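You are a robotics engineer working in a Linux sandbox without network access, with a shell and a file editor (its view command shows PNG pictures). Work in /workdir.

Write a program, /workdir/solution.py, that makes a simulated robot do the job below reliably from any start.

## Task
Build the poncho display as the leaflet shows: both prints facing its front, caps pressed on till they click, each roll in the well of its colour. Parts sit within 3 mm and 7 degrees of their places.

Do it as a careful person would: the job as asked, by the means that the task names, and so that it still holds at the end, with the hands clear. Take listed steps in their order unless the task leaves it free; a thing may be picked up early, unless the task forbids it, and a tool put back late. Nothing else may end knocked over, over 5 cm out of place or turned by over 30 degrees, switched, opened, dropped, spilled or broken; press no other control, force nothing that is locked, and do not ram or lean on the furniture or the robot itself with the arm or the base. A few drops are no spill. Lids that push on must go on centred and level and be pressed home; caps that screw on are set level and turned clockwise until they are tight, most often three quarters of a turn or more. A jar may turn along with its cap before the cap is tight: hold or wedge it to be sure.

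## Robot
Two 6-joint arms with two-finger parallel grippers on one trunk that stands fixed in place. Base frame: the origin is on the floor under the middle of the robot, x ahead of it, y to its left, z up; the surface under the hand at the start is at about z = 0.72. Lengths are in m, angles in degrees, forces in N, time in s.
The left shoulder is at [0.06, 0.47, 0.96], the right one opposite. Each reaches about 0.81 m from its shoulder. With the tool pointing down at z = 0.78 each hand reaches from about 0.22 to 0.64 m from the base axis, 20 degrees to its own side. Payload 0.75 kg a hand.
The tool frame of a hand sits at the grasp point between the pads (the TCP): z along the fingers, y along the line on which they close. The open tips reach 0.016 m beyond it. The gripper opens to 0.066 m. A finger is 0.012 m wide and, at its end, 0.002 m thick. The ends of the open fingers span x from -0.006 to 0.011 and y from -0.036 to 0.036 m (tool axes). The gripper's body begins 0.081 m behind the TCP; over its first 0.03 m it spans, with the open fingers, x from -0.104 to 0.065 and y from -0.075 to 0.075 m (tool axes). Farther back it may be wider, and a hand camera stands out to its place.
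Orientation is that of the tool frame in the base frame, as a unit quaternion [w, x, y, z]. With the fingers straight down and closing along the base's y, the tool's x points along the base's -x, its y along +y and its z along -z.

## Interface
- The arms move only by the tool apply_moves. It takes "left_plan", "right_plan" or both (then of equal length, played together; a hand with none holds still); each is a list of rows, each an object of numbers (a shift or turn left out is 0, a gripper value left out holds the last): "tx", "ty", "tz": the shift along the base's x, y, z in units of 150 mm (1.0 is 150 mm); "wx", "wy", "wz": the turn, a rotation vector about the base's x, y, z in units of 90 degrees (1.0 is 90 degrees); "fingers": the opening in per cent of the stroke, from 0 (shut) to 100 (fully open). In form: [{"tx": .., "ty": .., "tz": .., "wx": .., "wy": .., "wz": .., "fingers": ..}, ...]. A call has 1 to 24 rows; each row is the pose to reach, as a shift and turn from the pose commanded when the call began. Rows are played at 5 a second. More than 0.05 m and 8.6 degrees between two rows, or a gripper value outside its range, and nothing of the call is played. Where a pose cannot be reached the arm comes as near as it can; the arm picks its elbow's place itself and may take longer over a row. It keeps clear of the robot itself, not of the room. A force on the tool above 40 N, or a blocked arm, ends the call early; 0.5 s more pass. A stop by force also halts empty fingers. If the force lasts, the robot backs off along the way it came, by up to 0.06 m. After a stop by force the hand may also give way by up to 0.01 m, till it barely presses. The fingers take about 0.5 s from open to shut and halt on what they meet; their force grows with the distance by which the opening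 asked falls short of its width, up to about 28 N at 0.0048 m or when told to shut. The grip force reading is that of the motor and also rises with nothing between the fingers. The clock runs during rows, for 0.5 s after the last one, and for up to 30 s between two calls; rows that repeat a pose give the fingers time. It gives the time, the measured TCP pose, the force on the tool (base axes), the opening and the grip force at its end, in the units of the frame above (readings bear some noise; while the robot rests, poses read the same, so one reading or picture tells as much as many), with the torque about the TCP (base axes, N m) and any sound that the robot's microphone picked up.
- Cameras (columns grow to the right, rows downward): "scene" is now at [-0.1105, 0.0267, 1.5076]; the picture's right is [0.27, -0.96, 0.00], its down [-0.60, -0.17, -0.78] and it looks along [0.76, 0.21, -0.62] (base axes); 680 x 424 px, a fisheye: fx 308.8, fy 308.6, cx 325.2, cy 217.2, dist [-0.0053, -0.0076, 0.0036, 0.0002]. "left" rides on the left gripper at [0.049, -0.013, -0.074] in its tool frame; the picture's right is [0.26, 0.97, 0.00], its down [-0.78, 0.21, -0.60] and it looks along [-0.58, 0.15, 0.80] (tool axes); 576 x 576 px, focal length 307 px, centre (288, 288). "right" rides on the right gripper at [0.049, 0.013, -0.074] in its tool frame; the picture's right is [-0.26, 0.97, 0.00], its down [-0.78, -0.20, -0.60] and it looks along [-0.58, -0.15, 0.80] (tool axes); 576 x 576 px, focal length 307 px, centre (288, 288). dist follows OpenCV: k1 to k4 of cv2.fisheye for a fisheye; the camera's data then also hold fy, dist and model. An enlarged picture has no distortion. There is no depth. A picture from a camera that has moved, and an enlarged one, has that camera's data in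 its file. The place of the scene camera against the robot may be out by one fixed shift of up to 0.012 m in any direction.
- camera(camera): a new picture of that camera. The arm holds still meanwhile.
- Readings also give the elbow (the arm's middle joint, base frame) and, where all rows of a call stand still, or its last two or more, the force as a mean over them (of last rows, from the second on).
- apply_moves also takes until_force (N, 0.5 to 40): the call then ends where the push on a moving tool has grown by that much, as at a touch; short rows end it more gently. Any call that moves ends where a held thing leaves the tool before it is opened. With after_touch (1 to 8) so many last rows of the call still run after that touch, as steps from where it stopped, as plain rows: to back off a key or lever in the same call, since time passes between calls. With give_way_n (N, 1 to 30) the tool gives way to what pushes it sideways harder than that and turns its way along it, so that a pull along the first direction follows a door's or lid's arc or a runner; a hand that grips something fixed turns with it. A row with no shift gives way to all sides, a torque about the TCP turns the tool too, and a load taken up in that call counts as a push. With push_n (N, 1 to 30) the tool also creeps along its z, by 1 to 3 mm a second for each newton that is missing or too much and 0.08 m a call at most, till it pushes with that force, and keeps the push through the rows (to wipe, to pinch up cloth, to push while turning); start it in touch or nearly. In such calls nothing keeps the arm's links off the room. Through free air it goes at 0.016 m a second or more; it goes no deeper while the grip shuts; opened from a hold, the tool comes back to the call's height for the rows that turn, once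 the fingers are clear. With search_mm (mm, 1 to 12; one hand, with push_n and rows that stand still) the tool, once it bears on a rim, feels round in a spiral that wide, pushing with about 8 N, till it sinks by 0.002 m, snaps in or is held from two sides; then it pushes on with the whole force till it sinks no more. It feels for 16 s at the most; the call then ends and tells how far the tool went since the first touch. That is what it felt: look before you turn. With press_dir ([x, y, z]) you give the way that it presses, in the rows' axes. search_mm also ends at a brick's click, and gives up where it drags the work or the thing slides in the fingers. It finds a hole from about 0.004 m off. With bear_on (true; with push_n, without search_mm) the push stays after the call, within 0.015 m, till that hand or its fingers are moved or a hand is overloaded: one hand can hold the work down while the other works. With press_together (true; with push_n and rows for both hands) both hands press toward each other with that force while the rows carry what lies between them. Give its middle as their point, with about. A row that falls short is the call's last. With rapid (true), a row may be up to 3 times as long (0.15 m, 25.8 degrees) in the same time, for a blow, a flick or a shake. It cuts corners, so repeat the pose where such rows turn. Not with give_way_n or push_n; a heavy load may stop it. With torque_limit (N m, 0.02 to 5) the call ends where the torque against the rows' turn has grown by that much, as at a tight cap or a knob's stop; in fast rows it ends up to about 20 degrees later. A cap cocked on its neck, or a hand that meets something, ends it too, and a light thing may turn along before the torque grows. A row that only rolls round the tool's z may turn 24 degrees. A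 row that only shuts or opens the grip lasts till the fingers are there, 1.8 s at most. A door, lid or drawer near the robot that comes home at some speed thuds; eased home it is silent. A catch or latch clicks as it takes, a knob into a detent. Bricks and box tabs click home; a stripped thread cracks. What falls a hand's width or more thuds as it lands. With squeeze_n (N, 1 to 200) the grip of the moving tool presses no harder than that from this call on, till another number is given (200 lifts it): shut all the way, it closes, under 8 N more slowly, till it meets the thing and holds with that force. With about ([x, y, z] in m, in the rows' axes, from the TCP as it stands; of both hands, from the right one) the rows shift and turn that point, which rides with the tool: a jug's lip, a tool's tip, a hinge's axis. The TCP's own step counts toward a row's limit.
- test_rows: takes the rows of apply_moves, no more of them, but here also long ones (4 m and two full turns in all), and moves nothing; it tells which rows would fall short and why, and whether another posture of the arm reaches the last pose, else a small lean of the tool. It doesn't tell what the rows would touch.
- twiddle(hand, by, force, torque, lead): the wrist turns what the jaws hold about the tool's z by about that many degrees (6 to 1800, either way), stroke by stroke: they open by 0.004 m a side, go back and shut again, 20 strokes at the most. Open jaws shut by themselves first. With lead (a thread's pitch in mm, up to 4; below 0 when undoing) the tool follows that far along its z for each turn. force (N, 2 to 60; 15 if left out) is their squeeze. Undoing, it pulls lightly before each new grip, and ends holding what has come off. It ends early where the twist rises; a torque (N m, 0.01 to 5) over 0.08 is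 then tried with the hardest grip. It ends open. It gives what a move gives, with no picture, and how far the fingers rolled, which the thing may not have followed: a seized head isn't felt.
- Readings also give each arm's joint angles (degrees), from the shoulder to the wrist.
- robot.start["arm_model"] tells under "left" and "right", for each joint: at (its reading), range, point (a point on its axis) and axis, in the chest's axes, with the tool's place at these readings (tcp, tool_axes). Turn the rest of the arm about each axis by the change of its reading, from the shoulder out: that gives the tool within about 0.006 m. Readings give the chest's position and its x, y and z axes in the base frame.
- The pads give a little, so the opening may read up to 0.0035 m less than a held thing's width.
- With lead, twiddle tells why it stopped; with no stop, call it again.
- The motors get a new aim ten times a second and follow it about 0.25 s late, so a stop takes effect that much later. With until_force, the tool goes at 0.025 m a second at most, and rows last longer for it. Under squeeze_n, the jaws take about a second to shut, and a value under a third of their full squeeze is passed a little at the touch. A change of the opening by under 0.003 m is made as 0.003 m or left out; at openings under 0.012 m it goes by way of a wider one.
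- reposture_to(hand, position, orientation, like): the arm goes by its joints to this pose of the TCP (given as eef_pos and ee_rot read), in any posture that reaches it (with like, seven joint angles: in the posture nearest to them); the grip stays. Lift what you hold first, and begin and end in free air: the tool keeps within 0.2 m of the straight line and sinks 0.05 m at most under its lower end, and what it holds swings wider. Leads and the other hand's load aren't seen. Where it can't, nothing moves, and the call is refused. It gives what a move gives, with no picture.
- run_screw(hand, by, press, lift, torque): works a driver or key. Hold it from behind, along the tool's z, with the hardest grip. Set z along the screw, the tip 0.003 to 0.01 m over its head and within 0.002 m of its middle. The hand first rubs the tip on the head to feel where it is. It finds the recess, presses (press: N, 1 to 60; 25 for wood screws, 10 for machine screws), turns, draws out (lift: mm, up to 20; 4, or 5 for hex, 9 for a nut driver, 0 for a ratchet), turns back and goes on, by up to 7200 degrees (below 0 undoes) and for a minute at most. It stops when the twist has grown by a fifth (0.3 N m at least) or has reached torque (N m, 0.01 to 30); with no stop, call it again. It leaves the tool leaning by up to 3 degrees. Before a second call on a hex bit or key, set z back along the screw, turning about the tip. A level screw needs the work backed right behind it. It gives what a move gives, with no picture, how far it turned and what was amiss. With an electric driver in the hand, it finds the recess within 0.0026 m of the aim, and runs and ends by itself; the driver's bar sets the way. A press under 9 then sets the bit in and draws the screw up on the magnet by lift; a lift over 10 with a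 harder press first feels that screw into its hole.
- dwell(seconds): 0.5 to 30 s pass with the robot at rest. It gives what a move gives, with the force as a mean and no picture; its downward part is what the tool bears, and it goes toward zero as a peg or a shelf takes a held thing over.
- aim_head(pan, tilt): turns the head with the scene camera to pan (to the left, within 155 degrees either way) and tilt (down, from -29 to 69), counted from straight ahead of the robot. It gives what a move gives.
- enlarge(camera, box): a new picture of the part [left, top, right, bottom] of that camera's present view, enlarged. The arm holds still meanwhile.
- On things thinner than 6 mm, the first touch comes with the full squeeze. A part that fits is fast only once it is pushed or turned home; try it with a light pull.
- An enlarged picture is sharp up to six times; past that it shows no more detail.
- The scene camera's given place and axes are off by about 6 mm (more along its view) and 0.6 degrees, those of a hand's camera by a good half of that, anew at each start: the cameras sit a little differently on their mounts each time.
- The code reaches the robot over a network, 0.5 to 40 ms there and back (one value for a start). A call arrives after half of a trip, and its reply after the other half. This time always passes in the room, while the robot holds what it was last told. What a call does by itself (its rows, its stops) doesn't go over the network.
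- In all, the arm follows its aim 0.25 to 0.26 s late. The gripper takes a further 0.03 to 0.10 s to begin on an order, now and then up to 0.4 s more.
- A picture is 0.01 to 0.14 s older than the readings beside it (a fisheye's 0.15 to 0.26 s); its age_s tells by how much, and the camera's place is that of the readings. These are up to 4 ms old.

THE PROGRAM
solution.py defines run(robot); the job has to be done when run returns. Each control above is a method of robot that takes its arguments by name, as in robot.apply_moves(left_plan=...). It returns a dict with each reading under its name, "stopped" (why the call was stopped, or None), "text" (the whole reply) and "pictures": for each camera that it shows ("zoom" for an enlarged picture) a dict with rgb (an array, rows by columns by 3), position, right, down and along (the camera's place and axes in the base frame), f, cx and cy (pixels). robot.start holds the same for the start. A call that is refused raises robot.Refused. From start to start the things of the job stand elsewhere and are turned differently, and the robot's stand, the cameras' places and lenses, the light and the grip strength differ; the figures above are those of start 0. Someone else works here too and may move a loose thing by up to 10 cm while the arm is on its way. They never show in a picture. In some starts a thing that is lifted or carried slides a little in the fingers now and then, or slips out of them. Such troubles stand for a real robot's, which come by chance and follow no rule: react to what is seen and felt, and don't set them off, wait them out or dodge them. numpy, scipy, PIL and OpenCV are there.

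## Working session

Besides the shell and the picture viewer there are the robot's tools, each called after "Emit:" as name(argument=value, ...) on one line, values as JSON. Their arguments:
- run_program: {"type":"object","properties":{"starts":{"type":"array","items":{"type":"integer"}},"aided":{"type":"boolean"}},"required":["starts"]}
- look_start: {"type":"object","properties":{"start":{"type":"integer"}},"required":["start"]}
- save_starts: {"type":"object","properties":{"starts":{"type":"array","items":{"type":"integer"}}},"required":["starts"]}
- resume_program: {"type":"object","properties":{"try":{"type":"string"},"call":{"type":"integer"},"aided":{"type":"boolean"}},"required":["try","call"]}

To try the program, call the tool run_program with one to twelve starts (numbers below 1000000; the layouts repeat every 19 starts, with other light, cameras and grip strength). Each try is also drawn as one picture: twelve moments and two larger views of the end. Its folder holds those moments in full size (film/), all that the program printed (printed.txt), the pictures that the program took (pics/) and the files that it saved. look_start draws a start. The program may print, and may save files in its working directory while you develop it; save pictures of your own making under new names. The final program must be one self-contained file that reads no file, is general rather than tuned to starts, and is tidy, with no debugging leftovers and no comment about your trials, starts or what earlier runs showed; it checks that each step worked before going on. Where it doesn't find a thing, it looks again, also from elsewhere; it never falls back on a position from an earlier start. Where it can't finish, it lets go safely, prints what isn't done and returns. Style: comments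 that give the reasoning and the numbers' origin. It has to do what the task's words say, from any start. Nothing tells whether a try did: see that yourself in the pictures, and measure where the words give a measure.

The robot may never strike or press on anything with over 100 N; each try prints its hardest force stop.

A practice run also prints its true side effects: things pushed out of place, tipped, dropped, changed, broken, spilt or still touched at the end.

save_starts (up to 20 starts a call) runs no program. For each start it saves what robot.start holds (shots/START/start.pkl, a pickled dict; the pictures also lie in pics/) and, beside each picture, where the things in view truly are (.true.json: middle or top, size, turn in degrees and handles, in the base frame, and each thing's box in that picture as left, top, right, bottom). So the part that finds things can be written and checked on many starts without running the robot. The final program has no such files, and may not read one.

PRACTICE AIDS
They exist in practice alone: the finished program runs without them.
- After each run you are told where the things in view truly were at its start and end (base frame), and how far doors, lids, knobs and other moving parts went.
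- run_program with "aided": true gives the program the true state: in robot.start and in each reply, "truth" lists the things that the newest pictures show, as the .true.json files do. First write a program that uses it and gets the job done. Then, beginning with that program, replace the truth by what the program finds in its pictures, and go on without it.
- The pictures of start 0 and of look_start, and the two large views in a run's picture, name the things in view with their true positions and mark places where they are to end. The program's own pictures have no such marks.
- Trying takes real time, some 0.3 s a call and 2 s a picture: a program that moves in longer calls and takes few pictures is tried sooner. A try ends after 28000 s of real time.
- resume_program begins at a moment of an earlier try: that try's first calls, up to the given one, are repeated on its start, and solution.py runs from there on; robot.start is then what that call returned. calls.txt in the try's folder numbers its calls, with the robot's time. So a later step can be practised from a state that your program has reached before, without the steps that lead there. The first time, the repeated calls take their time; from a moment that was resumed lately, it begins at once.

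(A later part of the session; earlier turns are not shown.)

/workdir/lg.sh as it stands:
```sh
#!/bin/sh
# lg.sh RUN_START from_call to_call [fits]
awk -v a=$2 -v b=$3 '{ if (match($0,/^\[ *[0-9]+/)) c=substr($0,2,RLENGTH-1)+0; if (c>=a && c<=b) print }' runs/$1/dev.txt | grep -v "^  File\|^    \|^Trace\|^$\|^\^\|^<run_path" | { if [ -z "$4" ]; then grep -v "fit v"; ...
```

```bash
cd /workdir && cp final_026.py solution.py; grep -n "STEP\|TROUBLE" runs/027_start270/dev.txt | cut -c1-100; ./lg.sh 027_start270 44 125 | head -150
```

```text
1:[  0     0s] STEP 1 survey []
85:[ 21     5s] STEP 2 read_wells []
92:[ 23     5s] STEP 3 calibrate ['left']
113:[ 38    45s] STEP 4 calibrate ['right']
135:[ 52    67s] STEP 5 place_plinth []
195:[101   127s] TROUBLE aul
276:[155   197s] STEP 6 fit_post [0]
427:[200   301s] STEP 7 fit_post [1]
517:[226   360s] TROUBLE Traceback (most recent call last):
635:[254   419s] TROUBLE Traceback (most recent call last):
739:[280   472s] STEP 8 fit_sign []
[44 60s] r move 6.1s to [0.519,-0.092,0.921] err [-0.3 -0.4 0. ] w=66.1 F=[-14.6,-17.7,-2.8]
[46 60s] CONFIRM plinth 111
[47 64s] r move 3.7s to [0.479,-0.127,0.903] err [0.7 0.7 0.5] w=66.1 F=[8.8,10.2,-3.3]
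[49 64s] CONFIRM plinth 89
[50 67s] r move 3.6s to [0.382,-0.109,0.92] err [0.5 0.1 -0.7] w=66.1 F=[1.4,1.6,3.4]
[52 67s] CONFIRM plinth 78
[52 67s] CHECKPOINT step4 cpu 23
[52 67s] STEP 5 place_plinth []
[53 67s] LEG strip cost 1.8 right home [x0 z33 lean44 head180 rolled]
[53 67s] BURDEN [0.547,-0.039] -89 5.8
[53 67s] LEG strip cost 2.3 right home [x27 z33 lean11 head180 rolled]
[53 67s] BURDEN [0.492,-0.005] -89 1.5
[53 67s] HOOK left well -125 cost 1.0 x-3 z1 lean22 head-15 rolled
[53 67s] HOOK left well -75 cost 1.9 x2 z2 lean34 head-15
[53 67s] HOOK right well 125 cost 0.2 x1 z3 lean10 head45
[53 67s] HOOK right well 75 cost 0.5 x1 z3 lean22 head30
[55 76s] r move 8.7s to [0.279,-0.411,1.094] err [-0.9 -0.3 -1.6] w=66.1 F=[3.9,2.1,1.3]
[57 84s] l move 7.7s to [0.513,0.091,0.816] err [0.1 -1.1 0.8] w=0.0 F=[-9.5,9.4,2.9]
[59 84s] CONFIRM plinth 66
[60 86s] l move 2.5s to [0.529,0.087,0.77] err [0.3 0.4 0.3] w=0.0 F=[-10.6,9.7,3.7]
[61 90s] r move 4.4s to [0.531,-0.168,0.822] err [-0.1 0.2 -0.9] w=0.0 F=[-11.1,-6.6,2.9]
[63 90s] CONFIRM plinth 72
[64 93s] r move 2.5s to [0.538,-0.162,0.773] err [-0.5 0.5 -0.1] w=0.0 F=[-12.9,-9.1,4.0]
[65 94s] HAUL left lag 2.6 err [2. 1.6 0.6] force [0. 0. 0.] F [14.0,-12.7,-6.7]
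[66 95s] HAUL right lag 1.5 err [-1.1 1. 0.5] force [0. 0. 0.] F [18.3,11.4,-6.0]
[67 96s] HAUL left lag 4.5 err [4.5 -0.1 4. ] force [-0.2 -0. 0. ] F [16.3,-13.2,-5.7]
[68 97s] HAUL right lag 6.9 err [5.3 -4.4 1.9] force [0.1 -0. 0. ] F [14.5,7.7,-6.3]
[69 98s] HAUL left lag 4.3 err [4.2 -0.8 6.7] force [-1.3 0.6 0. ] F [14.4,-11.6,-2.8]
[70 99s] HAUL right lag 11.2 err [8.9 -6.8 3.7] force [-0.6 -0. 0. ] F [19.1,9.6,-4.6]
[71 100s] HAUL left lag 3.5 err [2.6 -2.4 7.9] force [-2.4 1.4 0. ] F [14.6,-12.8,-2.8]
[72 100s] HAUL right lag 12.3 err [9.6 -7.7 5.7] force [-1.9 -0.1 0. ] F [18.5,7.4,-3.6]
[73 102s] HAUL left lag 2.5 err [1.6 -1.9 7.9] force [-3.3 2.1 0. ] F [7.5,-5.8,11.6]
[74 102s] HAUL right lag 11.6 err [9. -7.3 6.2] force [-3.2 -0.1 0. ] F [-0.8,-7.6,10.1]
[75 103s] HAUL left lag 5.1 err [-1.5 -4.9 8.5] force [-3.9 2.7 0. ] F [15.8,-14.2,-1.0]
[76 104s] HAUL right lag 11.8 err [8.8 -7.8 5.6] force [-4.4 -0.1 0. ] F [19.5,3.4,-0.3]
[77 105s] HAUL left lag 2.4 err [-1.2 -2.1 9. ] force [-4.1 3.3 0. ] F [13.0,-14.0,1.5]
[78 106s] HAUL right lag 6.2 err [4.3 -4.5 6.1] force [-5.4 0. 0. ] F [19.4,5.3,-0.1]
[79 107s] HAUL left lag 3.4 err [1.3 -3.1 9. ] force [-4.1 3.5 0. ] F [9.6,-11.2,12.4]
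[80 108s] HAUL right lag 10.2 err [7.6 -6.8 6.2] force [-5.8 0.2 0. ] F [18.3,1.2,10.8]
[81 109s] HAUL left lag 3.3 err [1.3 -3. 9. ] force [-4.8 4.2 0. ] F [4.8,-6.4,13.2]
[82 110s] HAUL right lag 10.0 err [7.4 -6.7 6. ] force [-6.7 0.4 0. ] F [14.1,-4.5,10.3]
[83 111s] HAUL left lag 2.8 err [0.8 -2.7 8.7] force [-5.5 4.9 0. ] F [4.3,-6.2,13.4]
[84 112s] HAUL right lag 9.3 err [6.8 -6.3 6.1] force [-7.5 0.6 0. ] F [15.1,-4.5,12.5]
[85 113s] HAUL left lag 2.6 err [0.6 -2.5 8.8] force [-6. 5.5 0. ] F [9.4,-10.1,13.1]
[86 114s] HAUL right lag 8.5 err [6. -6. 6.2] force [-8.2 0.8 0. ] F [13.9,-6.0,11.0]
[87 115s] HAUL left lag 2.2 err [0.3 -2.2 8.8] force [-6.4 6. 0. ] F [10.0,-11.0,12.4]
[88 116s] HAUL right lag 7.9 err [5.4 -5.8 6.2] force [-8.8 1.1 0. ] F [20.0,-3.8,13.6]
[89 117s] HAUL left lag 1.5 err [-0.3 -1.5 8.9] force [-6.7 6.4 0. ] F [4.0,-5.2,14.4]
[90 118s] HAUL right lag 6.9 err [4.2 -5.5 6.1] force [-9.2 1.4 0. ] F [11.1,-11.2,13.2]
[91 118s] HAUL left lag 1.3 err [-0.5 -1.2 8.9] force [-6.8 6.6 0. ] F [-2.5,0.3,15.5]
[92 119s] HAUL right lag 6.4 err [3.7 -5.3 6. ] force [-9.5 1.8 0. ] F [16.5,-9.0,14.0]
[93 121s] HAUL left lag 1.2 err [-0.6 -1.1 8.9] force [-6.9 6.8 0. ] F [-2.1,-0.3,14.6]
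[94 122s] HAUL right lag 5.6 err [2.7 -4.8 5.7] force [-9.6 2.2 0. ] F [12.3,-11.7,11.0]
[95 122s] HAUL left lag 0.9 err [-0.7 -0.6 8.8] force [-6.9 6.9 0. ] F [4.3,-8.4,16.9]
[96 124s] text: apply_moves ['stopped in row 2 (right hand): the arm was blocked (hand on something outside); the commanded pose is now the measured one'] 
[97 124s] reposture left 0.7s moved [-0.1 0. 0. ]
[98 125s] reposture right 0.8s moved [-0.2 -0.1 0. ]
[101 127s] CONFIRM plinth 56
[101 127s] TROUBLE aul
[102 129s] GRIP left 12 -> 10.7
[103 131s] l move 1.9s to [0.46,0.12,0.814] err [-0.2 -0. -0.7] w=11.9 F=[9.0,-8.2,-7.6]
[104 132s] GRIP right 12 -> 11.9
[105 134s] r move 1.9s to [0.483,-0.141,0.814] err [0. -0.4 0. ] w=11.9 F=[12.1,7.9,-4.3]
[106 134s] LEG strip cost 1.7 right home [x0 z33 lean44 head180 rolled]
[106 134s] BURDEN [0.505,-0.021] -89 2.4
[106 134s] LEG strip cost 2.3 right home [x27 z33 lean11 head180 rolled]
[106 134s] BURDEN [0.49,-0.004] -89 1.5
[106 134s] HOOK left well -125 cost 0.1 x2 z3 lean10 head-30
[106 134s] HOOK left well -75 cost 0.6 x1 z3 lean22 head-45
[106 134s] HOOK right well 125 cost 0.1 x2 z3 lean10 head0
[106 134s] HOOK right well 75 cost 0.4 x2 z3 lean10 head30
[107 139s] r move 5.3s to [0.279,-0.411,1.094] err [-0.5 0.2 0.9] w=11.9 F=[6.8,2.3,5.0]
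[109 147s] l move 7.4s to [0.486,0.107,0.822] err [0.9 -0.6 -0.1] w=0.0 F=[4.5,-3.4,2.1]
[111 147s] CONFIRM plinth 81
[112 149s] l move 2.5s to [0.493,0.105,0.772] err [1.2 -0.7 1.2] w=0.0 F=[-8.1,6.4,4.1]
[113 154s] r move 4.4s to [0.486,-0.144,0.822] err [-0.3 -0. 0. ] w=0.0 F=[-9.9,-8.6,1.8]
[115 154s] CONFIRM plinth 67
[116 157s] r move 2.9s to [0.494,-0.144,0.773] err [1.1 1. 0.7] w=0.0 F=[-2.2,-2.1,2.4]
[117 158s] HAUL left lag 0.4 err [0.4 -0.2 0.1] force [0. 0. 0.] F [13.2,-12.2,-7.0]
[118 158s] HAUL right lag 1.3 err [-1.3 0.4 -0.9] force [0. 0. 0.] F [2.2,2.0,2.3]
[119 159s] HAUL left lag 2.9 err [1.2 -2.6 3. ] force [-0.1 0.1 0. ] F [14.0,-13.6,-6.8]
[120 160s] HAUL right lag 4.2 err [1. -4.1 -1.4] force [0.2 0.1 0. ] F [-5.6,-5.5,2.8]
[121 161s] HAUL left lag 3.0 err [1.3 -2.7 3. ] force [-0.7 0.7 0. ] F [3.2,-4.7,1.8]
[122 162s] HAUL right lag 1.8 err [1.3 -1.3 -1.1] force [0.5 0.7 0. ] F [0.9,0.4,-6.6]
[125 165s] CONFIRM plinth 62
```

```bash
cd /workdir && sed -n 1,260p src/f_scene.py
```

```text
# --------------------------------------------------------------------------------- looking

# In the base's axes. A part that stands on the board may be anywhere on it, but is level and
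# at its height; one that has fallen may lie on the table, or with an end on something.
STANDING = spread((50, 50, 0.3), (0.3, 0.3, 20))
FALLEN = spread((50, 50, 8), (8, 8, 20))
# How far from the truth a search leaves a part; it tells nothing about height and tilt.
ROUGHLY = spread((3, 3, 1000), (90, 90, 4))
TABLE = lattice((0.24, 0.70), both(0.52), (TABLE_TOP, 0.82))


def in_axes_of(frame, doubt):
    """A covariance given in the base's axes, in a frame's own."""
    turned = adjoint(pose(frame[:3, :3].T, np.zeros(3)))
    return turned @ doubt @ turned.T


def ways_to_stand(shape):
    """The poses in which a shape stands on the board over the base's origin, finely enough to find it."""
    angles = {BOARD: np.arange(70, 111, 1.5), PLINTH: np.arange(0, 360, 3), SIGN: np.arange(0, 180, 2),
              STRIP: np.arange(0, 180, 3), POST: np.arange(0, 360, 15)}.get(shape, np.zeros(1))
    return shift(z=BOARD_TOP + PLINTH_HIGH * (shape is PLINTH)) @ turn_z(angles)


def on_floor(shape, turns):
    """The poses with those turns in which a shape touches the level of the origin, centred over it."""
    corners = carry(turns, np.vstack([solid.corners for solid in shape.solids]))
    return shift(*-corners[..., :2].mean(1).T, -corners[..., 2].min(1)) @ turns


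def ways_to_lie(shape, tilts=(90,)):
    """Likewise for a shape that has fallen; a cap lies on its wall or on its cone."""
    tip, step = turn_x if shape in PLATES else turn_y, {POST: 4, ROLL: 6, CAP: 15}.get(shape, 2)
    turns = [turn_z(np.arange(0, 180, step) if tilt == 90 and shape is not CAP else np.arange(0, 360, max(step, 10)))
             @ tip(tilt) for tilt in (*tilts, *[ON_CONE] * (shape is CAP))]
    return shift(z=BOARD_TOP) @ on_floor(shape, np.vstack(turns))


def settled(frame, rests):
    """A pose brought to the height and tilt of the way to rest that is most like it."""
    rest = rests[np.argmax(rests[:, 2, :3] @ frame[2, :3])]
    return shift(*frame[:2, 3]) @ turn_z(yaw_of(frame @ inverse(rest))) @ shift(*-rest[:2, 3]) @ rest


def tells(found, part):
    """Whether a view shows enough of a part to say if it is there."""
    return found.count >= min(0.15 * len(part.shape.creases) + 12, 40)


class Scene:
    """The robot and the parts as far as they are known, and the ways to look at them."""

    def __init__(self, robot):
        self.robot, self.belief, self.arms = robot, Belief(), []
        self.arms += [Arm(robot, self.belief, hand, self.arms) for hand in SIDE]
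        self.board, self.plinth, self.sign, self.strip = (Part(self.belief, *spec) for spec in (
            ('board', BOARD, 'grey'), ('plinth', PLINTH, 'teal'), ('sign', SIGN, 'cream'), ('strip', STRIP, 'ochre')))
        self.posts = [Part(self.belief, 'post', POST, 'wood') for _ in range(2)]
        self.caps = [Part(self.belief, 'cap', CAP, 'ochre') for _ in range(2)]
        self.rolls = [Part(self.belief, colour + ' roll', ROLL, colour) for colour in ROLL_COLOURS]
        self.parts = [self.plinth, self.sign, *self.rolls, self.strip, *self.posts, *self.caps]
        self.stands, self.lens, self.eye, self.first_view = [], None, None, None

    def aim_head(self, pan):
        """The head stays where this puts it, so that its camera's error is one fixed pose."""
        self.robot.aim_head(pan=pan, tilt=50)
        self.lens = self.robot.camera(camera='scene')['pictures']['scene']
        # 6 mm and 0.6 degrees at each start, and a fixed shift of up to 12 mm.
        self.eye = Frame(self.belief, camera_pose(self.lens), spread(8, 0.6))

    def view(self, points, arm=None):
        """A picture from the head, or from a hand, enlarged to take in these points."""
        eye, lens = (arm.eye, arm.lens) if arm else (self.eye, self.lens)
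        seen = carry(inverse(eye.world()), points)
        if arm:
            pixels = seen[:, :2] / np.maximum(seen[:, 2:], 0.005)
        else:
            radius = np.hypot(seen[:, 0], seen[:, 1])
            angle = np.arctan2(radius, seen[:, 2])
            pixels = seen[:, :2] * (angle * np.polyval(np.r_[lens['dist'][::-1], 1], angle ** 2) / radius)[:, None]
        size = np.array(lens['rgb'].shape[1::-1])
        pixels = np.clip(pixels * lens['f'] + (lens['cx'], lens['cy']), 0, size)
        # Enlarging shows more only up to six times.
        side = np.clip(np.ptp(pixels, axis=0).max() * 1.1 + 8, size[0] / (3.5 if arm else 6), size[1])
        corner = np.clip((pixels.min(0) + pixels.max(0) - side) / 2, 0, size - side).astype(int)
        reply = self.robot.enlarge(camera=arm.hand if arm else 'scene',
                                   box=[*corner.tolist(), *(corner + int(side)).tolist()])
        return View(reply['pictures']['zoom'], eye)

    def overview(self, points, arm=None, leeway=0):
        """A view with its colours set against the board, or against where a board can be."""
        view = self.view(points, arm)
        view.leeway = leeway
        frame = self.board.world() if self.board.known else shift(0.44, 0, BOARD_TOP) @ turn_z(90)
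        points = carry(frame, lattice(np.linspace(-0.38, 0.38, 77), np.linspace(-0.14, 0.14, 29), [0]))
        view.balance(view.pixels(carry(inverse(view.eye.world()), points)))
        return view

    def deck(self):
        """The board's pose for planning: it lies level, even where its estimate does not."""
        board = self.board.world()
        return shift(*board[:2, 3], BOARD_TOP) @ turn_z(yaw_of(board))

    def fixtures(self):
        return [solid.at(self.deck()) for solid in self.stands]

    def over(self, part, beyond):
        """A test for points that lie over the board or the plinth, or not far beyond."""
        frame, sizes = inverse(part.world()), part.shape.solids[0].corners.max(0)[:2]
        return lambda points: (np.abs(carry(frame, points)[:, :2]) < sizes + beyond).all(1)

    def covers(self, view, part):
        """All that may hide a part in a view, in the camera's frame, each with a safe margin."""
        # An edge that only just shows over the sign cannot be told from the sign's own.
        covers = [(solid, (3 if other is self.sign else 0.5) * MM) for other in self.parts
                  if other.known and other is not part for solid in other.solids()]
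        # A stand that is not known yet may hide the foot of the part in it.
        own = [solid.at(part.world()) for solid in part.shape.stand if not self.stands]
        covers += [(solid, 1 * MM) for solid in self.fixtures() + own] + [(TRUNK[0], 5 * MM)]
        for arm in self.arms:
            # To a hand's own camera the margin of its fingers must not hide what lies between them.
            solids = arm.solids(wider=0.009)[:2] if view.eye is arm.eye else arm.solids()
            covers += [(solid, 2.5 * MM) for solid in solids]
        camera = inverse(view.eye.world())
        return [(solid.at(camera), margin) for solid, margin in covers]

    def unhidden(self, view, part, points):
        """The pixels of those points of a part that a view shows."""
        points = carry(inverse(view.eye.world()) @ part.world(), points)
        shown = view.shows(points)
        for solid, margin in self.covers(view, part):
            shown &= ~solid.hides(np.zeros(3), points, margin)
        return view.pixels(points[shown])

    def in_sight(self, view, part):
        """How many edge samples of a part a view should show."""
        relative = inverse(view.eye.world()) @ part.world()
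        return len(visible_edges(view, part.shape, relative, self.covers(view, part)))

    def fit(self, view, part, doubt=None):
        if doubt is None:
            doubt = self.belief.doubt(part, view.eye) + spread(0.2, 0.1)
        return match(view, part.shape, inverse(view.eye.world()) @ part.world(), doubt, self.covers(view, part))

    def observe(self, view, part, most=np.inf):
        """Learns from a view that shows a part. Gives the evidence for it, or against it below 0."""
        found = self.fit(view, part)
        # A hand sees what it holds from so close that a few edges will do.
        if not (tells(found, part) or found.count >= 12 and part.parent is view.eye.parent is not None):
            return 0.0
        if found.share > part.shape.sure:
            self.belief.fuse(part, view.eye, found)
        return min(found.count, most) * (found.share - part.shape.sure)

    def confirm(self, views, part, guesses, hasty=True):
        """Tries guesses, each a change of a part's pose with its doubt, and keeps the best.

        If hasty, the first that the views clearly bear out will do. Gives the evidence for the best."""
        # The view that shows more of the part goes first, as it is less easily misled.
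        counts = {view: self.in_sight(view, part) for view in views}
        views, before, tried = sorted(views, key=counts.get, reverse=True), self.belief.saved(), []
        for change, doubt in guesses:
            part.move(change)
            part.unsettle(doubt)
            # No guess is to win just because it would show more edges than the expected pose.
            evidence = [self.observe(view, part, counts[view] + 10) for view in views]
            clear = any(each > 0.3 * (1 - part.shape.sure) * counts[view] for view, each in zip(views, evidence))
            if hasty and min(evidence) >= 0 and (clear or not any(evidence) and not tried):
                return sum(evidence)
            # A later guess has to be clearly better than the first; among many, one scores 10 by chance.
            handicap = 0 if not tried else 6 if hasty or sum(evidence) > 12 else np.inf
            tried.append((sum(evidence) - handicap, sum(evidence), self.belief.saved()))
            self.belief.restore(before)
        _, evidence, after = max(tried, key=lambda entry: entry[0])
        if evidence > 0:
            self.belief.restore(after)
        return evidence or tried[0][1]

    def pick_twin(self, views, part):
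        """Settles which way a post's groove faces, and which end of a lying part is its foot."""
        twins = part.twins()
        if len(twins) > 1:
            self.confirm(views, part, [(twin, spread(1, 0.7)) for twin in twins], hasty=False)

    def slides(self, views, part, angles):
        """The likeliest poses of a held part that has slid by up to 26 mm and turned by about these angles.

        The views vote together, as one alone often shows only edges along which the part can slide."""
        steps, covers, found = np.arange(-8, 9, 2) * MM, [self.covers(view, part) for view in views], []
        fine = (shift(*lattice(steps, [0], steps).T)[:, None] @ turn_y(np.arange(-4, 5, 2))).reshape(-1, 4, 4)
        for x, z, angle in itertools.product((-0.018, 0, 0.018), (-0.018, 0, 0.018), angles):
            frames, score = shift(x, 0, z) @ fine @ turn_y(angle) @ part.local, np.zeros(len(fine))
            for view, hiding in zip(views, covers):
                tool = inverse(view.eye.world()) @ part.parent.world()
                middle = tool @ frames[len(fine) // 2]
                edges = visible_edges(view, part.shape, middle, hiding)
                if len(edges) >= 12:
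                    # The blur bridges the steps of the search; an edge that is missing counts against a pose.
                    blur = max(1.5, round(0.8 * MM * view.focal / np.linalg.norm(tool[:3, 3])))
                    some = edges[::len(edges) // 100 + 1]
                    grain = view.read(view.grain(blur), view.pixels(carry(tool @ frames, some[:, :3])))
                    agreement = np.sqrt(blur) * (grain * doubled(view.trace(middle, some)[1])).sum(-1).mean(1)
                    score += len(edges) * (agreement - 0.25)
            found += [(score[k], frames[k]) for k in np.argsort(-score)[:6]]
        return distinct([frame for _, frame in sorted(found, key=lambda entry: -entry[0])],
                        part.shape.coloured, 0.004, len(angles) // 6 + 3)

    def free_of_others(self, view, part):
        """The pixels that no other known part accounts for."""
        mask, camera = np.ones(view.rgb.shape[:2], np.uint8), inverse(view.eye.world())
        for other in self.parts:
            if other.known and other not in (part, self.plinth) and other.parent is not part:
                points = carry(camera, other.corners())
                if (points[:, 2] > 0.02).all():
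                    cv2.fillConvexPoly(mask, cv2.convexHull(view.pixels(points).round().astype(np.int32)), 0)
        return mask

    def colour_share(self, view, part, points, colour):
        values = view.read(view.likeness(colour), self.unhidden(view, part, points))
        return values.mean() if len(values) else 0.0

    def turn_to_print(self, view, part):
        """By how many degrees a plate's pose has to be turned to have its print toward -y, or None."""
        long, high = np.ptp(part.shape.solids[0].corners, axis=0)[[0, 2]]
        face = np.sign((inverse(part.world()) @ view.eye.world())[1, 3])
        points = lattice(np.linspace(-0.42, 0.42, 80) * long, [0.0025 * face], np.linspace(0.48, 0.85, 16) * high)
        values = view.read(view.linear, self.unhidden(view, part, points)) / view.grey
        if len(values) < 200:
            return None
        # Letters are dark on a lighter ground; the strip's ground is ochre. Both backs are plain and pale.
        dark, light = np.percentile(values.sum(1), (5, 70))
        printed = dark < 0.7 * light or np.median(values.min(1) / values.max(1)) < 0.5
        return 180 * (printed == (face > 0))

    def well_colours(self):
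        """The rolls in the order of the rings around the wells. Light may shift hues, but keeps their order."""
        view = self.overview(self.plinth.corners())
        rings = [self.unhidden(view, self.plinth, circle(x, y, 0, 0.0224)[:, :3]) for x, y, _ in WELLS]
        if min(map(len, rings)) < 8:
            raise Trouble('a well is hidden')
        hues = view.tones(np.array([[np.median(view.read(view.linear, ring), 0)] for ring in rings]))[..., 0]
        errors = wrapped(hues - [COLOURS[roll.colour][0] for roll in self.rolls])
        wells, order = linear_sum_assignment(errors ** 2)
        if np.abs(errors[wells, order]).max() > 35:
            raise Trouble('the colours of the wells cannot be told')
        return [self.rolls[k] for k in order]

    def has_its_colours(self, view, part):
        """The table's wood is as orange as a roll, so a lying roll has to show its label as well."""
        if part.shape is ROLL and tilt_of(part.world()) > 45:
            label = carry(shift(z=np.array([0.044, 0.066])), circle(0, 0, 0, 0.019)[:, :3]).reshape(-1, 3)
            eye = (inverse(part.world()) @ view.eye.world())[:2, 3]
            if self.colour_share(view, part, label[unit(label[:, :2]) @ unit(eye) > 0.4], 'pale') < 0.2:
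                return False
        return self.colour_share(view, part, part.shape.coloured, part.colour) > 0.4

    def try_pose(self, view, part, frame, doubt):
        """How well a part fits a view near a pose that a search gave."""
```

```bash
cd /workdir && ./lg.sh 027_start270 125 160 | grep -v HAUL; echo; ./lg.sh 027_start270 200 256 fits | head -170
```

```text
[125 165s] CONFIRM plinth 62
[152 191s] CONFIRM plinth 69
[153 194s] l move 3.5s to [0.461,0.135,0.844] err [0.1 -0.1 0.1] w=0.0 F=[2.5,-1.9,-7.8]
[154 197s] r move 2.4s to [0.467,-0.117,0.838] err [-0.7 -0.3 0.5] w=0.0 F=[0.0,-0.1,-7.4]
[155 197s] CONFIRM plinth 87
[155 197s] LEG strip cost 2.3 right home [x27 z33 lean11 head180 rolled]
[155 197s] BURDEN [0.491,-0.004] -89 1.5
[155 197s] CHECKPOINT step5 cpu 31
[155 197s] STEP 6 fit_post [0]
[156 197s] SITS post False [474.2 34.8 -20.8 -0.1 -0.2 -90.7]
[156 197s] LEG post cost 4.6 right rest [x0 z70 lean37 head-90] -> [x0 z90 lean49 head90]
[157 204s] l move 7.0s to [0.279,0.411,1.094] err [-0.1 -0.9 -1.1] w=0.0 F=[6.7,-2.2,4.6]
[159 213s] r move 9.3s to [0.581,-0.367,0.839] err [-1. -0.4 -0.1] w=45.8 F=[-2.0,-0.7,3.3]

[200 301s] fit v72 s plinth n=230 share=0.95 d=[0.2 -0.2 -0. 0. -0. 0. ] 0.2s
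[200 301s] fit v71 l plinth n=43 share=0.99 d=[-0.6 -0.3 -0.3 -0.1 0. 0. ] 0.1s
[200 301s] CONFIRM plinth 57
[200 301s] fit v71 l post n=75 share=0.79 d=[-0.3 -0.1 0.6 -0.6 -0.1 0.3] 0.3s
[200 301s] fit v72 s post n=0 share=0.00 d=[0. 0. 0. 0. 0. 0.] 0.0s
[200 301s] CONFIRM post 22
[200 301s] fit v71 l post n=76 share=0.83 d=[0.1 -0.4 0.9 -0.7 -0.1 -0.3] 0.2s
[200 301s] fit v72 s post n=0 share=0.00 d=[0. 0. 0. 0. 0. 0.] 0.0s
[200 301s] fit v71 l post n=82 share=0.83 d=[-0.1 -0. 0.3 -0.1 0.8 -0.6] 0.2s
[200 301s] fit v72 s post n=0 share=0.00 d=[0. 0. 0. 0. 0. 0.] 0.0s
[200 301s] fit v71 l post n=82 share=0.80 d=[-0. 0.1 0.3 0.7 0.1 -0.5] 0.2s
[200 301s] fit v72 s post n=0 share=0.00 d=[0. 0. 0. 0. 0. 0.] 0.0s
[200 301s] fit v71 l post n=133 share=0.65 d=[0. 0. 0.3 0.1 -0.6 -0.4] 0.2s
[200 301s] fit v72 s post n=0 share=0.00 d=[0. 0. 0. 0. 0. 0.] 0.0s
[200 301s] CONFIRM post 25
[200 301s] SITS post True [-0.3 -0.4 1.5 -1.2 -0.2 0. ]
[200 301s] CHECKPOINT step6 cpu 69
[200 301s] STEP 7 fit_post [1]
[201 301s] fit v73 s plinth n=476 share=0.71 d=[0.1 -0.2 -0.1 0. -0. -0. ] 0.1s
[201 301s] fit v73 s yellow roll n=36 share=0.42 d=[-0.6 0.4 -0.1 -0. 0. 0. ] 0.0s
[201 301s] fit v73 s purple roll n=49 share=0.34 d=[-0.5 0.1 -0.2 0.1 0.1 0. ] 0.0s
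[202 301s] fit v74 s purple roll n=49 share=0.72 d=[-1.3 1.5 -0.1 -0. -0. -0. ] 0.2s
[202 301s] CONFIRM purple roll 11
[202 301s] fit v73 s post n=148 share=0.50 d=[-0.1 -0.1 -0.1 0. 0. -0. ] 0.1s
[202 301s] SITS post False [-194.4 50.7 -20.5 0.3 -0.1 89.3]
[202 301s] LEG post cost 0.1 right home [x0 z50 lean49 head-90]
[203 309s] l move 8.3s to [0.279,0.411,1.094] err [-0.7 0.2 -0.4] w=45.8 F=[6.9,-2.4,2.9]
[204 314s] r move 5.5s to [0.496,-0.375,0.812] err [-1.2 0.1 0.1] w=46.1 F=[-10.9,0.6,4.0]
[206 314s] fit v76 s post n=201 share=0.85 d=[0.6 -1.2 -0.2 0.1 0.2 0. ] 0.3s
[206 314s] fit v75 r post n=77 share=0.90 d=[0.5 -0.7 2.2 -0. 0.1 -0.5] 0.2s
[206 314s] CONFIRM post 102
[206 314s] fit v76 s post n=204 share=0.85 d=[-0.1 0. -0.3 -0. -0. 0.3] 0.1s
[206 314s] fit v75 r post n=77 share=0.90 d=[0. -0.3 0.4 0. 0. -0.2] 0.1s
[206 314s] fit v76 s post n=144 share=0.66 d=[0.1 0.2 -0.2 0. 0. 0.1] 0.2s
[206 314s] fit v75 r post n=135 share=0.63 d=[-0.4 -0.1 0.4 -0. 0. 0. ] 0.1s
[206 314s] fit v76 s post n=141 share=0.69 d=[0.1 -0. -0.3 0. 0. 0.1] 0.2s
[206 314s] fit v75 r post n=84 share=0.88 d=[-0. 0.3 0.5 -0. -0. -0.1] 0.1s
[206 314s] fit v76 s post n=206 share=0.53 d=[-0. -0.1 -0.2 0. -0. 0.1] 0.2s
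[206 314s] fit v75 r post n=84 share=0.88 d=[0.3 0. 0.4 -0. 0. -0.1] 0.1s
[206 314s] CONFIRM post 103
[207 318s] r move 4.0s to [0.494,-0.336,0.781] err [1.9 -0.7 0.4] w=46.1 F=[1.1,0.0,3.4]
[208 320s] GRIP right 0 -> 20.9
[209 322s] r move 2.0s to [0.496,-0.335,0.811] err [-0. 0.7 0.7] w=20.9 F=[12.2,1.0,-8.5]
[211 322s] fit v78 s post n=184 share=0.81 d=[0.6 0.5 0.1 0.5 -1. 0.2] 0.6s
[211 322s] fit v77 r post n=66 share=0.73 d=[-0. 0.1 -0.2 -0.2 -0.1 0.1] 0.1s
[211 322s] fit v78 s post n=184 share=0.81 d=[0.6 -2.9 -1.1 -1.5 -1. 0.2] 1.1s
[211 322s] fit v77 r post n=46 share=0.86 d=[0.5 0.5 0. -0.1 -0.5 0.7] 0.1s
[211 322s] fit v78 s post n=185 share=0.79 d=[1.2 -2.2 -17.3 -1.5 -0.9 0.2] 0.4s
[211 322s] fit v77 r post n=66 share=0.87 d=[-0.7 -0.1 -1.6 -0.1 -0.6 -1. ] 0.1s
[211 322s] fit v78 s post n=185 share=0.80 d=[1. -3.1 -13.2 -1.5 -0.9 0.2] 0.9s
[211 322s] fit v77 r post n=66 share=0.94 d=[-0.5 -0.2 -1.6 -0.1 -0.6 -0.9] 0.1s
[211 322s] CONFIRM post 82 grip [x1 z51 lean49 head-91] [38.7 0.8 32.8]
[213 336s] r move 13.9s to [0.544,-0.142,0.834] err [-1.2 0.1 -0.8] w=20.9 F=[0.5,1.8,4.0]
[214 338s] r move 2.8s to [0.538,-0.136,0.829] err [-0.5 0.1 0.1] w=20.9 F=[-5.2,-5.2,3.7]
[216 338s] fit v79 r post n=66 share=0.85 d=[0.5 1.4 -0. 0.7 -0.1 0.4] 0.2s
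[216 338s] fit v80 s post n=0 share=0.00 d=[0. 0. 0. 0. 0. 0.] 0.0s
[216 338s] fit v79 r post n=66 share=0.86 d=[0.6 2. 1.3 1. -0.1 0.4] 0.3s
[216 338s] fit v80 s post n=0 share=0.00 d=[0. 0. 0. 0. 0. 0.] 0.0s
[216 338s] fit v79 r post n=58 share=0.87 d=[0.3 1.1 -0.6 1.1 -0.2 -0. ] 0.2s
[216 338s] fit v80 s post n=0 share=0.00 d=[0. 0. 0. 0. 0. 0.] 0.0s
[216 338s] fit v79 r post n=58 share=0.86 d=[0.5 2.9 7. 1.1 -0.2 0. ] 0.3s
[216 338s] fit v80 s post n=0 share=0.00 d=[0. 0. 0. 0. 0. 0.] 0.0s
[216 338s] CONFIRM post 23 grip [x0 z51 lean50 head-91] [39.6 1.3 31.8]
[216 338s] fit v80 s plinth n=199 share=0.95 d=[0.1 -0.1 -0. 0. -0. 0.1] 0.2s
[216 338s] fit v79 r plinth n=56 share=0.98 d=[-0.2 -1.1 -1.1 -0. -0. -0. ] 0.1s
[216 338s] CONFIRM plinth 53
[218 350s] HEIGHT_OVER post -5.9 rel [0.2 1. -6. -0. -0.2 -0. ]
[219 351s] r move 1.4s to [0.544,-0.142,0.81] err [-0.7 -0.1 -0.8] w=20.9 F=[-7.4,-6.9,5.1]
[219 351s] HEIGHT_OVER post -2.7 rel [0. 0.8 -2.8 0.2 -0.2 0. ]
[219 351s] HEIGHT_OVER post -2.7 rel [0. 0.8 -2.8 0.2 -0.2 0. ]
[219 351s] HEIGHT_OVER post -2.7 rel [0. 0.8 -2.8 0.2 -0.2 0. ]
[220 353s] r move 1.6s to [0.544,-0.142,0.798] err [0.1 -0.1 2.8] w=20.9 F=[-8.8,-7.8,8.2]
[220 353s] HEIGHT_OVER post 0.8 rel [-0.1 -0. 0.7 -0. -0.1 0.1]
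[220 353s] HEIGHT_OVER post 0.8 rel [-0.1 -0. 0.7 -0. -0.1 0.1]
[220 353s] HEIGHT_OVER post 0.8 rel [-0.1 -0. 0.7 -0. -0.1 0.1]
[222 353s] fit v81 r post n=33 share=0.88 d=[-0.2 0.3 0.1 -0. 0.6 0.2] 0.2s
[222 353s] fit v82 s post n=0 share=0.00 d=[0. 0. 0. 0. 0. 0.] 0.0s
[222 353s] fit v81 r post n=46 share=0.87 d=[-0.4 -3.2 -0.5 -5.7 0.5 0.1] 0.6s
[222 353s] fit v82 s post n=0 share=0.00 d=[0. 0. 0. 0. 0. 0.] 0.0s
[222 353s] fit v81 r post n=35 share=0.87 d=[-0.4 0.7 -0.2 0.1 0.6 -0.1] 0.3s
[222 353s] fit v82 s post n=0 share=0.00 d=[0. 0. 0. 0. 0. 0.] 0.0s
[222 353s] fit v81 r post n=36 share=0.82 d=[-0.4 -0.8 -0.1 -2. 0.6 0. ] 0.4s
[222 353s] fit v82 s post n=0 share=0.00 d=[0. 0. 0. 0. 0. 0.] 0.0s
[222 353s] CONFIRM post 13 grip [x-0 z51 lean50 head-91] [39.5 1. 31.9]
[222 353s] fit v82 s plinth n=224 share=0.95 d=[0. -0.1 -0. 0. -0. -0. ] 0.2s
[222 353s] fit v81 r plinth n=33 share=0.99 d=[0.1 0.4 -0.8 0.1 -0.1 -0.1] 0.1s
[222 353s] CONFIRM plinth 45
[222 353s] HEIGHT_OVER post -19.0 rel [-0.2 0.1 -19.2 -0. 0.5 0.3]
[222 353s] HEIGHT_OVER post -19.0 rel [-0.2 0.1 -19.2 -0. 0.5 0.3]
[223 357s] GRIP right 46 -> 45.8
[224 360s] r move 2.2s to [0.506,-0.142,0.833] err [-0. -0.5 0.4] w=45.8 F=[9.2,8.5,-8.7]
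[226 360s] fit v84 s plinth n=222 share=0.95 d=[0. 0. -0. 0. -0. -0.] 0.2s
[226 360s] fit v83 r plinth n=55 share=0.99 d=[-0.3 1. -0.7 0.1 -0.1 -0.1] 0.1s
[226 360s] CONFIRM plinth 57
[226 360s] fit v83 r post n=73 share=0.87 d=[0.4 0. 1. -0.3 0.1 0.3] 0.3s
[226 360s] fit v84 s post n=11 share=0.00 d=[0. 0. 0. 0. 0. 0.] 0.0s
[226 360s] CONFIRM post 27
[226 360s] fit v83 r post n=75 share=0.82 d=[-0.2 -0.4 -0.1 0.3 -0. -0.5] 0.2s
[226 360s] fit v84 s post n=9 share=0.00 d=[0. 0. 0. 0. 0. 0.] 0.0s
[226 360s] fit v83 r post n=122 share=0.58 d=[0.1 -0.1 -0.5 -0.1 -0.2 0.1] 0.3s
[226 360s] fit v84 s post n=8 share=0.00 d=[0. 0. 0. 0. 0. 0.] 0.0s
[226 360s] fit v83 r post n=82 share=0.84 d=[0.2 0.4 -0.3 -0.2 0. -0.7] 0.2s
[226 360s] fit v84 s post n=7 share=0.00 d=[0. 0. 0. 0. 0. 0.] 0.0s
[226 360s] fit v83 r post n=82 share=0.88 d=[0.4 -0.2 -0.3 0. 0.2 -0.7] 0.2s
[226 360s] fit v84 s post n=7 share=0.00 d=[0. 0. 0. 0. 0. 0.] 0.0s
[226 360s] CONFIRM post 31
[226 360s] SITS post False [0.2 -0.4 0.7 -0.1 -0.1 -90.4]
[226 360s] TROUBLE Traceback (most recent call last):
[227 363s] GRIP right 58 -> 57.7
[228 365s] r move 1.9s to [0.478,-0.143,0.856] err [0.3 -0.2 0.1] w=57.7 F=[9.1,8.9,-6.4]
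[229 365s] fit v85 s plinth n=428 share=0.73 d=[-0. -0.1 -0.1 0. 0. 0. ] 0.1s
[229 365s] fit v85 s red roll n=136 share=0.49 d=[-0.2 0.3 -0. -0.1 0. -0. ] 0.1s
[229 365s] fit v85 s orange roll n=138 share=0.48 d=[-0.1 0.1 -0. -0.1 0. -0. ] 0.1s
[229 365s] fit v85 s green roll n=138 share=0.49 d=[-0.1 0.3 -0.1 -0.1 -0. -0. ] 0.1s
[229 365s] fit v85 s blue roll n=137 share=0.49 d=[-0.1 0.2 -0.1 -0.1 -0. -0. ] 0.1s
[229 365s] fit v85 s purple roll n=138 share=0.49 d=[0.1 -0.2 -0. 0.1 0.1 0. ] 0.1s
[229 365s] SITS post False [0.2 -0.4 0.7 -0.1 -0.1 -90.4]
[229 365s] LEG post cost 0.4 right home [x0 z90 lean25 head0]
[230 371s] r move 6.5s to [0.523,-0.142,0.885] err [-1. -2.1 -0.6] w=45.8 F=[-10.8,-8.7,0.1]
[232 371s] fit v86 r post n=116 share=0.76 d=[0. -0. -0.3 -0. 0. -0.3] 0.3s
[232 371s] fit v87 s post n=34 share=0.67 d=[-0.2 0. -0. -0.5 0.2 -2. ] 0.2s
[232 371s] CONFIRM post 30
[232 371s] fit v86 r post n=116 share=0.75 d=[-0. -0. -0. 0. 0. -0.] 0.3s
[232 371s] fit v87 s post n=34 share=0.65 d=[-0.2 0. -0. -0.5 0.2 -1.6] 0.0s
[232 371s] fit v86 r post n=111 share=0.86 d=[0. 0.1 0.2 -0.2 0.1 0.5] 0.2s
[232 371s] fit v87 s post n=48 share=0.61 d=[-0.2 -0.1 -0. -0. -0. -0.1] 0.1s
[232 371s] fit v86 r post n=174 share=0.60 d=[0.1 0. 0. -0. -0.1 -0. ] 0.3s
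[232 371s] fit v87 s post n=50 share=0.60 d=[0.1 -0.1 -0. 0.5 -0.2 -1.7] 0.1s
[232 371s] fit v86 r post n=112 share=0.72 d=[0. -0.1 -0. -0. 0. -0.1] 0.3s
[232 371s] fit v87 s post n=34 share=0.67 d=[-0. -0.1 -0. -0.1 -0.5 -1.6] 0.0s
[232 371s] CONFIRM post 45
[232 371s] LEG post cost 0.2 right home [x0 z70 lean60 head-90]
[233 379s] r move 7.7s to [0.5,-0.142,0.844] err [-1.8 1.4 -0.9] w=45.8 F=[0.8,1.3,3.7]
[235 379s] fit v88 r post n=75 share=0.84 d=[0.1 -0.3 0.2 -0. 0. -0.9] 0.3s
[235 379s] fit v89 s post n=48 share=0.86 d=[-0.6 -1.3 0.3 -0. 0.1 1.1] 0.2s
[235 379s] CONFIRM post 43
[235 379s] fit v88 r post n=75 share=0.87 d=[0.1 0. 0.1 0. -0.1 -0.2] 0.2s
[235 379s] fit v89 s post n=51 share=0.83 d=[-0.2 -0.5 0.3 0.1 0. 0.5] 0.1s
[235 379s] fit v88 r post n=133 share=0.65 d=[-0.1 -0. 0.2 -0. -0.1 -0. ] 0.2s
[235 379s] fit v89 s post n=35 share=0.78 d=[0.2 0.1 -0.4 0.1 0.1 0.2] 0.1s
[235 379s] fit v88 r post n=82 share=0.85 d=[-0.1 -0.3 -0. -0.1 0. -0.3] 0.2s
[235 379s] fit v89 s post n=35 share=0.77 d=[0.1 0.1 -0.3 0.2 -0.1 0.4] 0.0s
[235 379s] fit v88 r post n=82 share=0.85 d=[-0.3 0.1 -0. 0. 0.1 -0.3] 0.2s
[235 379s] fit v89 s post n=35 share=0.77 d=[0.1 -0.1 -0.3 -0.1 -0.2 0.4] 0.0s
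[235 379s] CONFIRM post 45
[236 383s] r move 4.3s to [0.546,-0.142,0.821] err [-0.6 -0.7 -0.3] w=45.8 F=[-8.1,-7.9,5.9]
[237 385s] GRIP right 0 -> 20.9
[238 387s] r move 1.9s to [0.546,-0.143,0.85] err [-1.2 -1. -1.7] w=20.9 F=[6.6,7.7,-8.6]
[240 387s] fit v90 r post n=65 share=0.87 d=[0.2 1.8 -0.3 0.4 -0.3 0.3] 0.8s
[240 387s] fit v91 s post n=1 share=0.00 d=[0. 0. 0. 0. 0. 0.] 0.0s
[240 387s] fit v90 r post n=66 share=0.85 d=[0.2 0.4 -0. -0.2 -0.1 -0.4] 0.5s
[240 387s] fit v91 s post n=0 share=0.00 d=[0. 0. 0. 0. 0. 0.] 0.0s
[240 387s] fit v90 r post n=57 share=0.87 d=[0.4 1.3 0. -0.3 -0.1 -0.2] 0.7s
[240 387s] fit v91 s post n=1 share=0.00 d=[0. 0. 0. 0. 0. 0.] 0.0s
[240 387s] fit v90 r post n=71 share=0.88 d=[0.2 1.1 8.1 -0.1 -0.2 -0.6] 0.7s
[240 387s] fit v91 s post n=0 share=0.00 d=[0. 0. 0. 0. 0. 0.] 0.0s
[240 387s] CONFIRM post 24 grip [x0 z70 lean60 head-91] [61.1 0.7 33.4]
[241 392s] r move 5.6s to [0.545,-0.142,0.853] err [-1.4 -0.7 -1.9] w=20.9 F=[1.3,0.8,-8.3]
[242 395s] r move 2.8s to [0.535,-0.133,0.848] err [-0.6 -1.2 -0.3] w=20.9 F=[-6.1,-7.8,5.3]
[244 395s] fit v92 r post n=66 share=0.92 d=[-0.1 -0.4 0. 0. -0. 0. ] 0.2s
[244 395s] fit v93 s post n=0 share=0.00 d=[0. 0. 0. 0. 0. 0.] 0.0s
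[244 395s] fit v92 r post n=66 share=0.91 d=[-0.1 0.6 -0.5 0.1 -0. -0. ] 0.9s
[244 395s] fit v93 s post n=0 share=0.00 d=[0. 0. 0. 0. 0. 0.] 0.0s
[244 395s] fit v92 r post n=65 share=0.92 d=[-0. 0.4 1. -0.1 0. -0.2] 0.9s
[244 395s] fit v93 s post n=0 share=0.00 d=[0. 0. 0. 0. 0. 0.] 0.0s
[244 395s] fit v92 r post n=72 share=0.85 d=[-0. 0.7 -1. 0.3 -0.1 -0.2] 1.0s
[244 395s] fit v93 s post n=15 share=0.14 d=[-0. -0. -0.7 -0. 0. 0. ] 0.3s
[244 395s] CONFIRM post 28 grip [x0 z70 lean60 head-91] [60.9 0.7 33.8]
[244 395s] fit v93 s plinth n=179 share=0.95 d=[-0. 0.1 -0. -0. 0. -0. ] 0.1s
[244 395s] fit v92 r plinth n=0 share=0.00 d=[0. 0. 0. 0. 0. 0.] 0.0s
```

```bash
cd /workdir && awk '{printf "%s:%s:%s ", $1,$2,substr($4,1,3)} END{print ""}' runs/026_start270/calls.txt | fold -w 200 | sed -n 8,40p; ls runs/026_start270/pics | grep png | tail -150 | tr '\n' ' '; cat mont.py
```

```text
app 115:136.1:app 116:137.1:app 117:138.0:app 118:139.0:app 119:139.9:app 120:140.8:app 121:141.8:app 122:142.7:app 123:143.7:app 124:144.6:app 125:145.5:app 126:146.4:app 127:147.1:rep 128:147.9:rep 
129:149.0:app 130:151.0:app 131:152.1:app 132:154.1:app 133:154.1:enl 134:154.5:enl 135:154.9:enl 136:155.3:enl 137:160.5:app 138:164.3:app 139:167.4:app 140:167.4:enl 141:167.5:enl 142:170.4:app 143:
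172.1:app 144:174.0:app 145:174.0:enl 146:174.1:enl 147:181.7:app 148:181.8:enl 149:181.8:enl 150:185.8:app 151:185.8:enl 152:185.9:enl 153:188.6:app 154:190.8:app 155:190.8:enl 156:190.8:enl 157:196.
4:app 158:201.2:app 159:201.2:enl 160:201.2:enl 161:204.1:app 162:205.3:app 163:207.2:app 164:207.3:enl 165:207.3:enl 166:214.1:app 167:217.2:app 168:221.0:app 169:221.0:enl 170:221.0:enl 171:227.1:ap
p 172:231.5:app 173:232.6:app 174:234.2:app 175:234.2:enl 176:234.2:enl 177:237.1:app 178:240.7:app 179:240.7:enl 180:240.7:enl 181:247.1:app 182:251.4:app 183:252.6:app 184:255.4:app 185:255.4:enl 18
6:255.4:enl 187:258.4:app 188:260.2:app 189:261.1:app 190:262.1:app 191:262.1:enl 192:264.1:app 193:264.2:enl 194:270.1:app 195:274.3:app 196:274.3:enl 197:274.4:enl 198:280.3:app 199:284.0:app 200:28
8.0:app 201:288.0:enl 202:288.1:enl 203:294.2:app 204:298.6:app 205:299.9:app 206:301.4:app 207:301.5:enl 208:301.5:enl 209:304.2:app 210:306.4:app 211:306.4:enl 212:306.4:enl 213:307.3:enl 214:312.5:
app 215:318.4:app 216:318.5:enl 217:318.5:enl 218:323.8:app 219:324.9:app 220:326.9:app 221:326.9:enl 222:326.9:enl 223:330.5:app 224:332.5:app 225:332.5:enl 226:334.6:app 227:334.6:enl 228:340.5:app 
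229:344.1:app 230:344.1:enl 231:344.1:enl 232:349.5:enl 233:349.6:enl 234:362.4:app 235:363.4:app 236:363.4:enl 237:368.4:app 238:372.8:app 239:372.8:enl 240:372.8:enl 241:380.9:app 242:380.9:enl 243:
380.9:enl 244:386.4:app 245:388.3:app 246:388.4:enl 247:388.6:enl 248:390.8:app 249:390.9:enl 250:396.0:app 251:396.0:enl 252:396.0:enl 253:403.8:app 254:407.8:app 255:411.5:app 256:414.7:app 257:415.
6:app 258:416.6:app 259:416.6:enl 260:420.9:app 261:421.0:enl 262:421.0:enl 263:430.8:app 264:430.8:enl 265:430.9:enl 266:434.9:app 267:436.6:app 268:436.7:enl 269:439.1:app 270:439.2:enl 271:445.6:ap
p 272:445.7:enl 273:445.7:enl 274:452.6:app 275:455.9:app 276:455.9:enl 277:456.0:enl 278:459.0:app 279:460.8:app 280:460.8:enl 281:460.8:enl 282:467.3:app 283:471.6:app 284:472.8:app 285:475.9:app 28
6:475.9:enl 287:476.0:enl 288:480.2:app 289:482.2:app 290:482.2:enl 291:482.3:enl 292:489.4:app 293:493.8:app 294:494.7:app 295:497.5:app 296:497.5:enl 297:497.6:enl 298:501.6:app 299:502.6:app 300:50
2.6:enl 301:506.2:app 302:506.3:enl 303:506.3:enl 304:512.0:app 305:512.0:enl 306:512.1:enl 307:516.9:app 308:518.7:app 309:518.7:enl 310:520.7:app 311:520.7:enl 312:520.8:enl 313:526.1:app 314:526.1:
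enl 315:526.2:enl 316:530.3:app 317:532.2:app 318:532.2:enl 319:534.0:app 320:534.0:enl 321:534.1:enl 322:540.1:app 323:540.1:enl 324:540.1:enl 325:544.0:app 326:546.1:app 327:546.1:enl 328:547.9:app 
329:547.9:enl 330:547.9:enl 331:553.0:app 332:553.0:enl 333:553.1:enl 334:556.8:app 335:558.7:app 336:558.8:enl 337:560.6:app 338:560.6:enl 339:560.6:enl 340:565.9:app 341:565.9:enl 342:565.9:enl 343:
570.0:app 344:572.0:app 345:572.0:enl 346:573.8:app 347:573.8:enl 348:573.8:enl 349:579.4:app 350:579.4:enl 351:579.5:enl 352:584.0:app 353:586.0:app 354:586.0:enl 355:587.8:app 356:587.9:enl 357:587.
9:enl 358:593.6:app 359:593.6:enl 360:593.7:enl 361:597.8:app 362:599.7:app 363:599.8:enl 364:601.5:app 365:601.5:enl 366:601.6:enl 367:608.1:app 368:608.1:enl 369:608.1:enl 370:610.8:app 371:612.8:ap
p 372:612.8:enl 373:614.8:app 374:614.8:enl 375:614.9:enl 376:620.0:app 377:620.0:enl 378:620.1:enl 379:624.8:app 380:626.8:app 381:626.8:enl 382:629.9:app 383:629.9:enl 384:630.0:enl 385:636.2:app 38
6:636.2:enl 387:636.3:enl 388:640.2:app 389:642.5:app 390:642.6:enl 391:642.6:enl 392:647.9:app 393:651.2:app 394:651.2:enl 395:651.7:enl 
038_zoom.png 040_zoom.png 041_zoom.png 045_zoom.png 046_zoom.png 047_zoom.png 051_zoom.png 052_zoom.png 055_zoom.png 056_zoom.png 058_zoom.png 059_zoom.png 062_zoom.png 063_zoom.png 064_zoom.png 069_zoom.png 070_zoom.png 074_zoom.png 075_zoom.png 115_zoom.png 153_zoom.png 154_zoom.png 155_zoom.png 156_zoom.png 161_zoom.png 162_zoom.png 167_zoom.png 168_zoom.png 171_zoom.png 172_zoom.png 174_zoom.png 175_zoom.png 178_zoom.png 179_zoom.png 183_zoom.png 184_zoom.png 189_zoom.png 190_zoom.png 195_zoom.png 196_zoom.png 202_zoom.png 203_zoom.png 206_zoom.png 207_zoom.png 213_zoom.png 214_zoom.png 220_zoom.png 222_zoom.png 226_zoom.png 227_zoom.png 231_zoom.png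 232_zoom.png 238_zoom.png 239_zoom.png 242_zoom.png 243_zoom.png 244_zoom.png 248_zoom.png 249_zoom.png 253_zoom.png 254_zoom.png 258_zoom.png 260_zoom.png 263_zoom.png 264_zoom.png 265_zoom.png 267_zoom.png 270_zoom.png 274_zoom.png 275_zoom.png 277_zoom.png 278_zoom.png 282_zoom.png 283_zoom.png 285_zoom.png 287_zoom.png 288_zoom.png 296_zoom.png 298_zoom.png 299_zoom.png 301_zoom.png 302_zoom.png 306_zoom.png 308_zoom.png 310_zoom.png 311_zoom.png 314_zoom.png 315_zoom.png 319_zoom.png 320_zoom.png 325_zoom.png 326_zoom.png 329_zoom.png 330_zoom.png 336_zoom.png 337_zoom.png 340_zoom.png 342_zoom.png 343_zoom.png 345_zoom.png 346_zoom.png 350_zoom.png 352_zoom.png 353_zoom.png 355_zoom.png 356_zoom.png 359_zoom.png 361_zoom.png 362_zoom.png 364_zoom.png 365_zoom.png 369_zoom.png 371_zoom.png 372_zoom.png 374_zoom.png 375_zoom.png 378_zoom.png 380_zoom.png 381_zoom.png 383_zoom.png 384_zoom.png 387_zoom.png 389_zoom.png 390_zoom.png 393_zoom.png 394_zoom.png 397_zoom.png 399_zoom.png 400_zoom.png 402_zoom.png 403_zoom.png 406_zoom.png 408_zoom.png 409_zoom.png 411_zoom.png 412_zoom.png 416_zoom.png 418_zoom.png 419_zoom.png 421_zoom.png 422_zoom.png 425_zoom.png 427_zoom.png 428_zoom.png 430_zoom.png 431_zoom.png 434_zoom.png 435_zoom.png 439_zoom.png 440_zoom.png import sys, cv2, numpy as np
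def mont(files, out, cols=2, size=None):
    ims=[]
    for f in files:
        im=cv2.imread(f) if isinstance(f,str) else f
        if size: 
            s=size/max(im.shape[:2]); im=cv2.resize(im,None,fx=s,fy=s,interpolation=cv2.INTER_AREA)
        im=im.copy()
        if isinstance(f,str): cv2.putText(im,f.split('/')[-1][:-4],(3,14),0,0.5,(0,255,255),1)
        ims.append(im)
    h=max(i.shape[0] for i in ims); w=max(i.shape[1] for i in ims)
    rows=(len(ims)+cols-1)//cols
    g=np.zeros((rows*h,cols*w,3),np.uint8)
    for k,i in enumerate(ims):
        g[k//cols*h:k//cols*h+i.shape[0],k%cols*w:k%cols*w+i.shape[1]]=i
    cv2.imwrite(out,g)
if __name__=='__main__':
    mont(sys.argv[3:],'/workdir/pics/m.png',int(sys.argv[1]),int(sys.argv[2]) or None)
```

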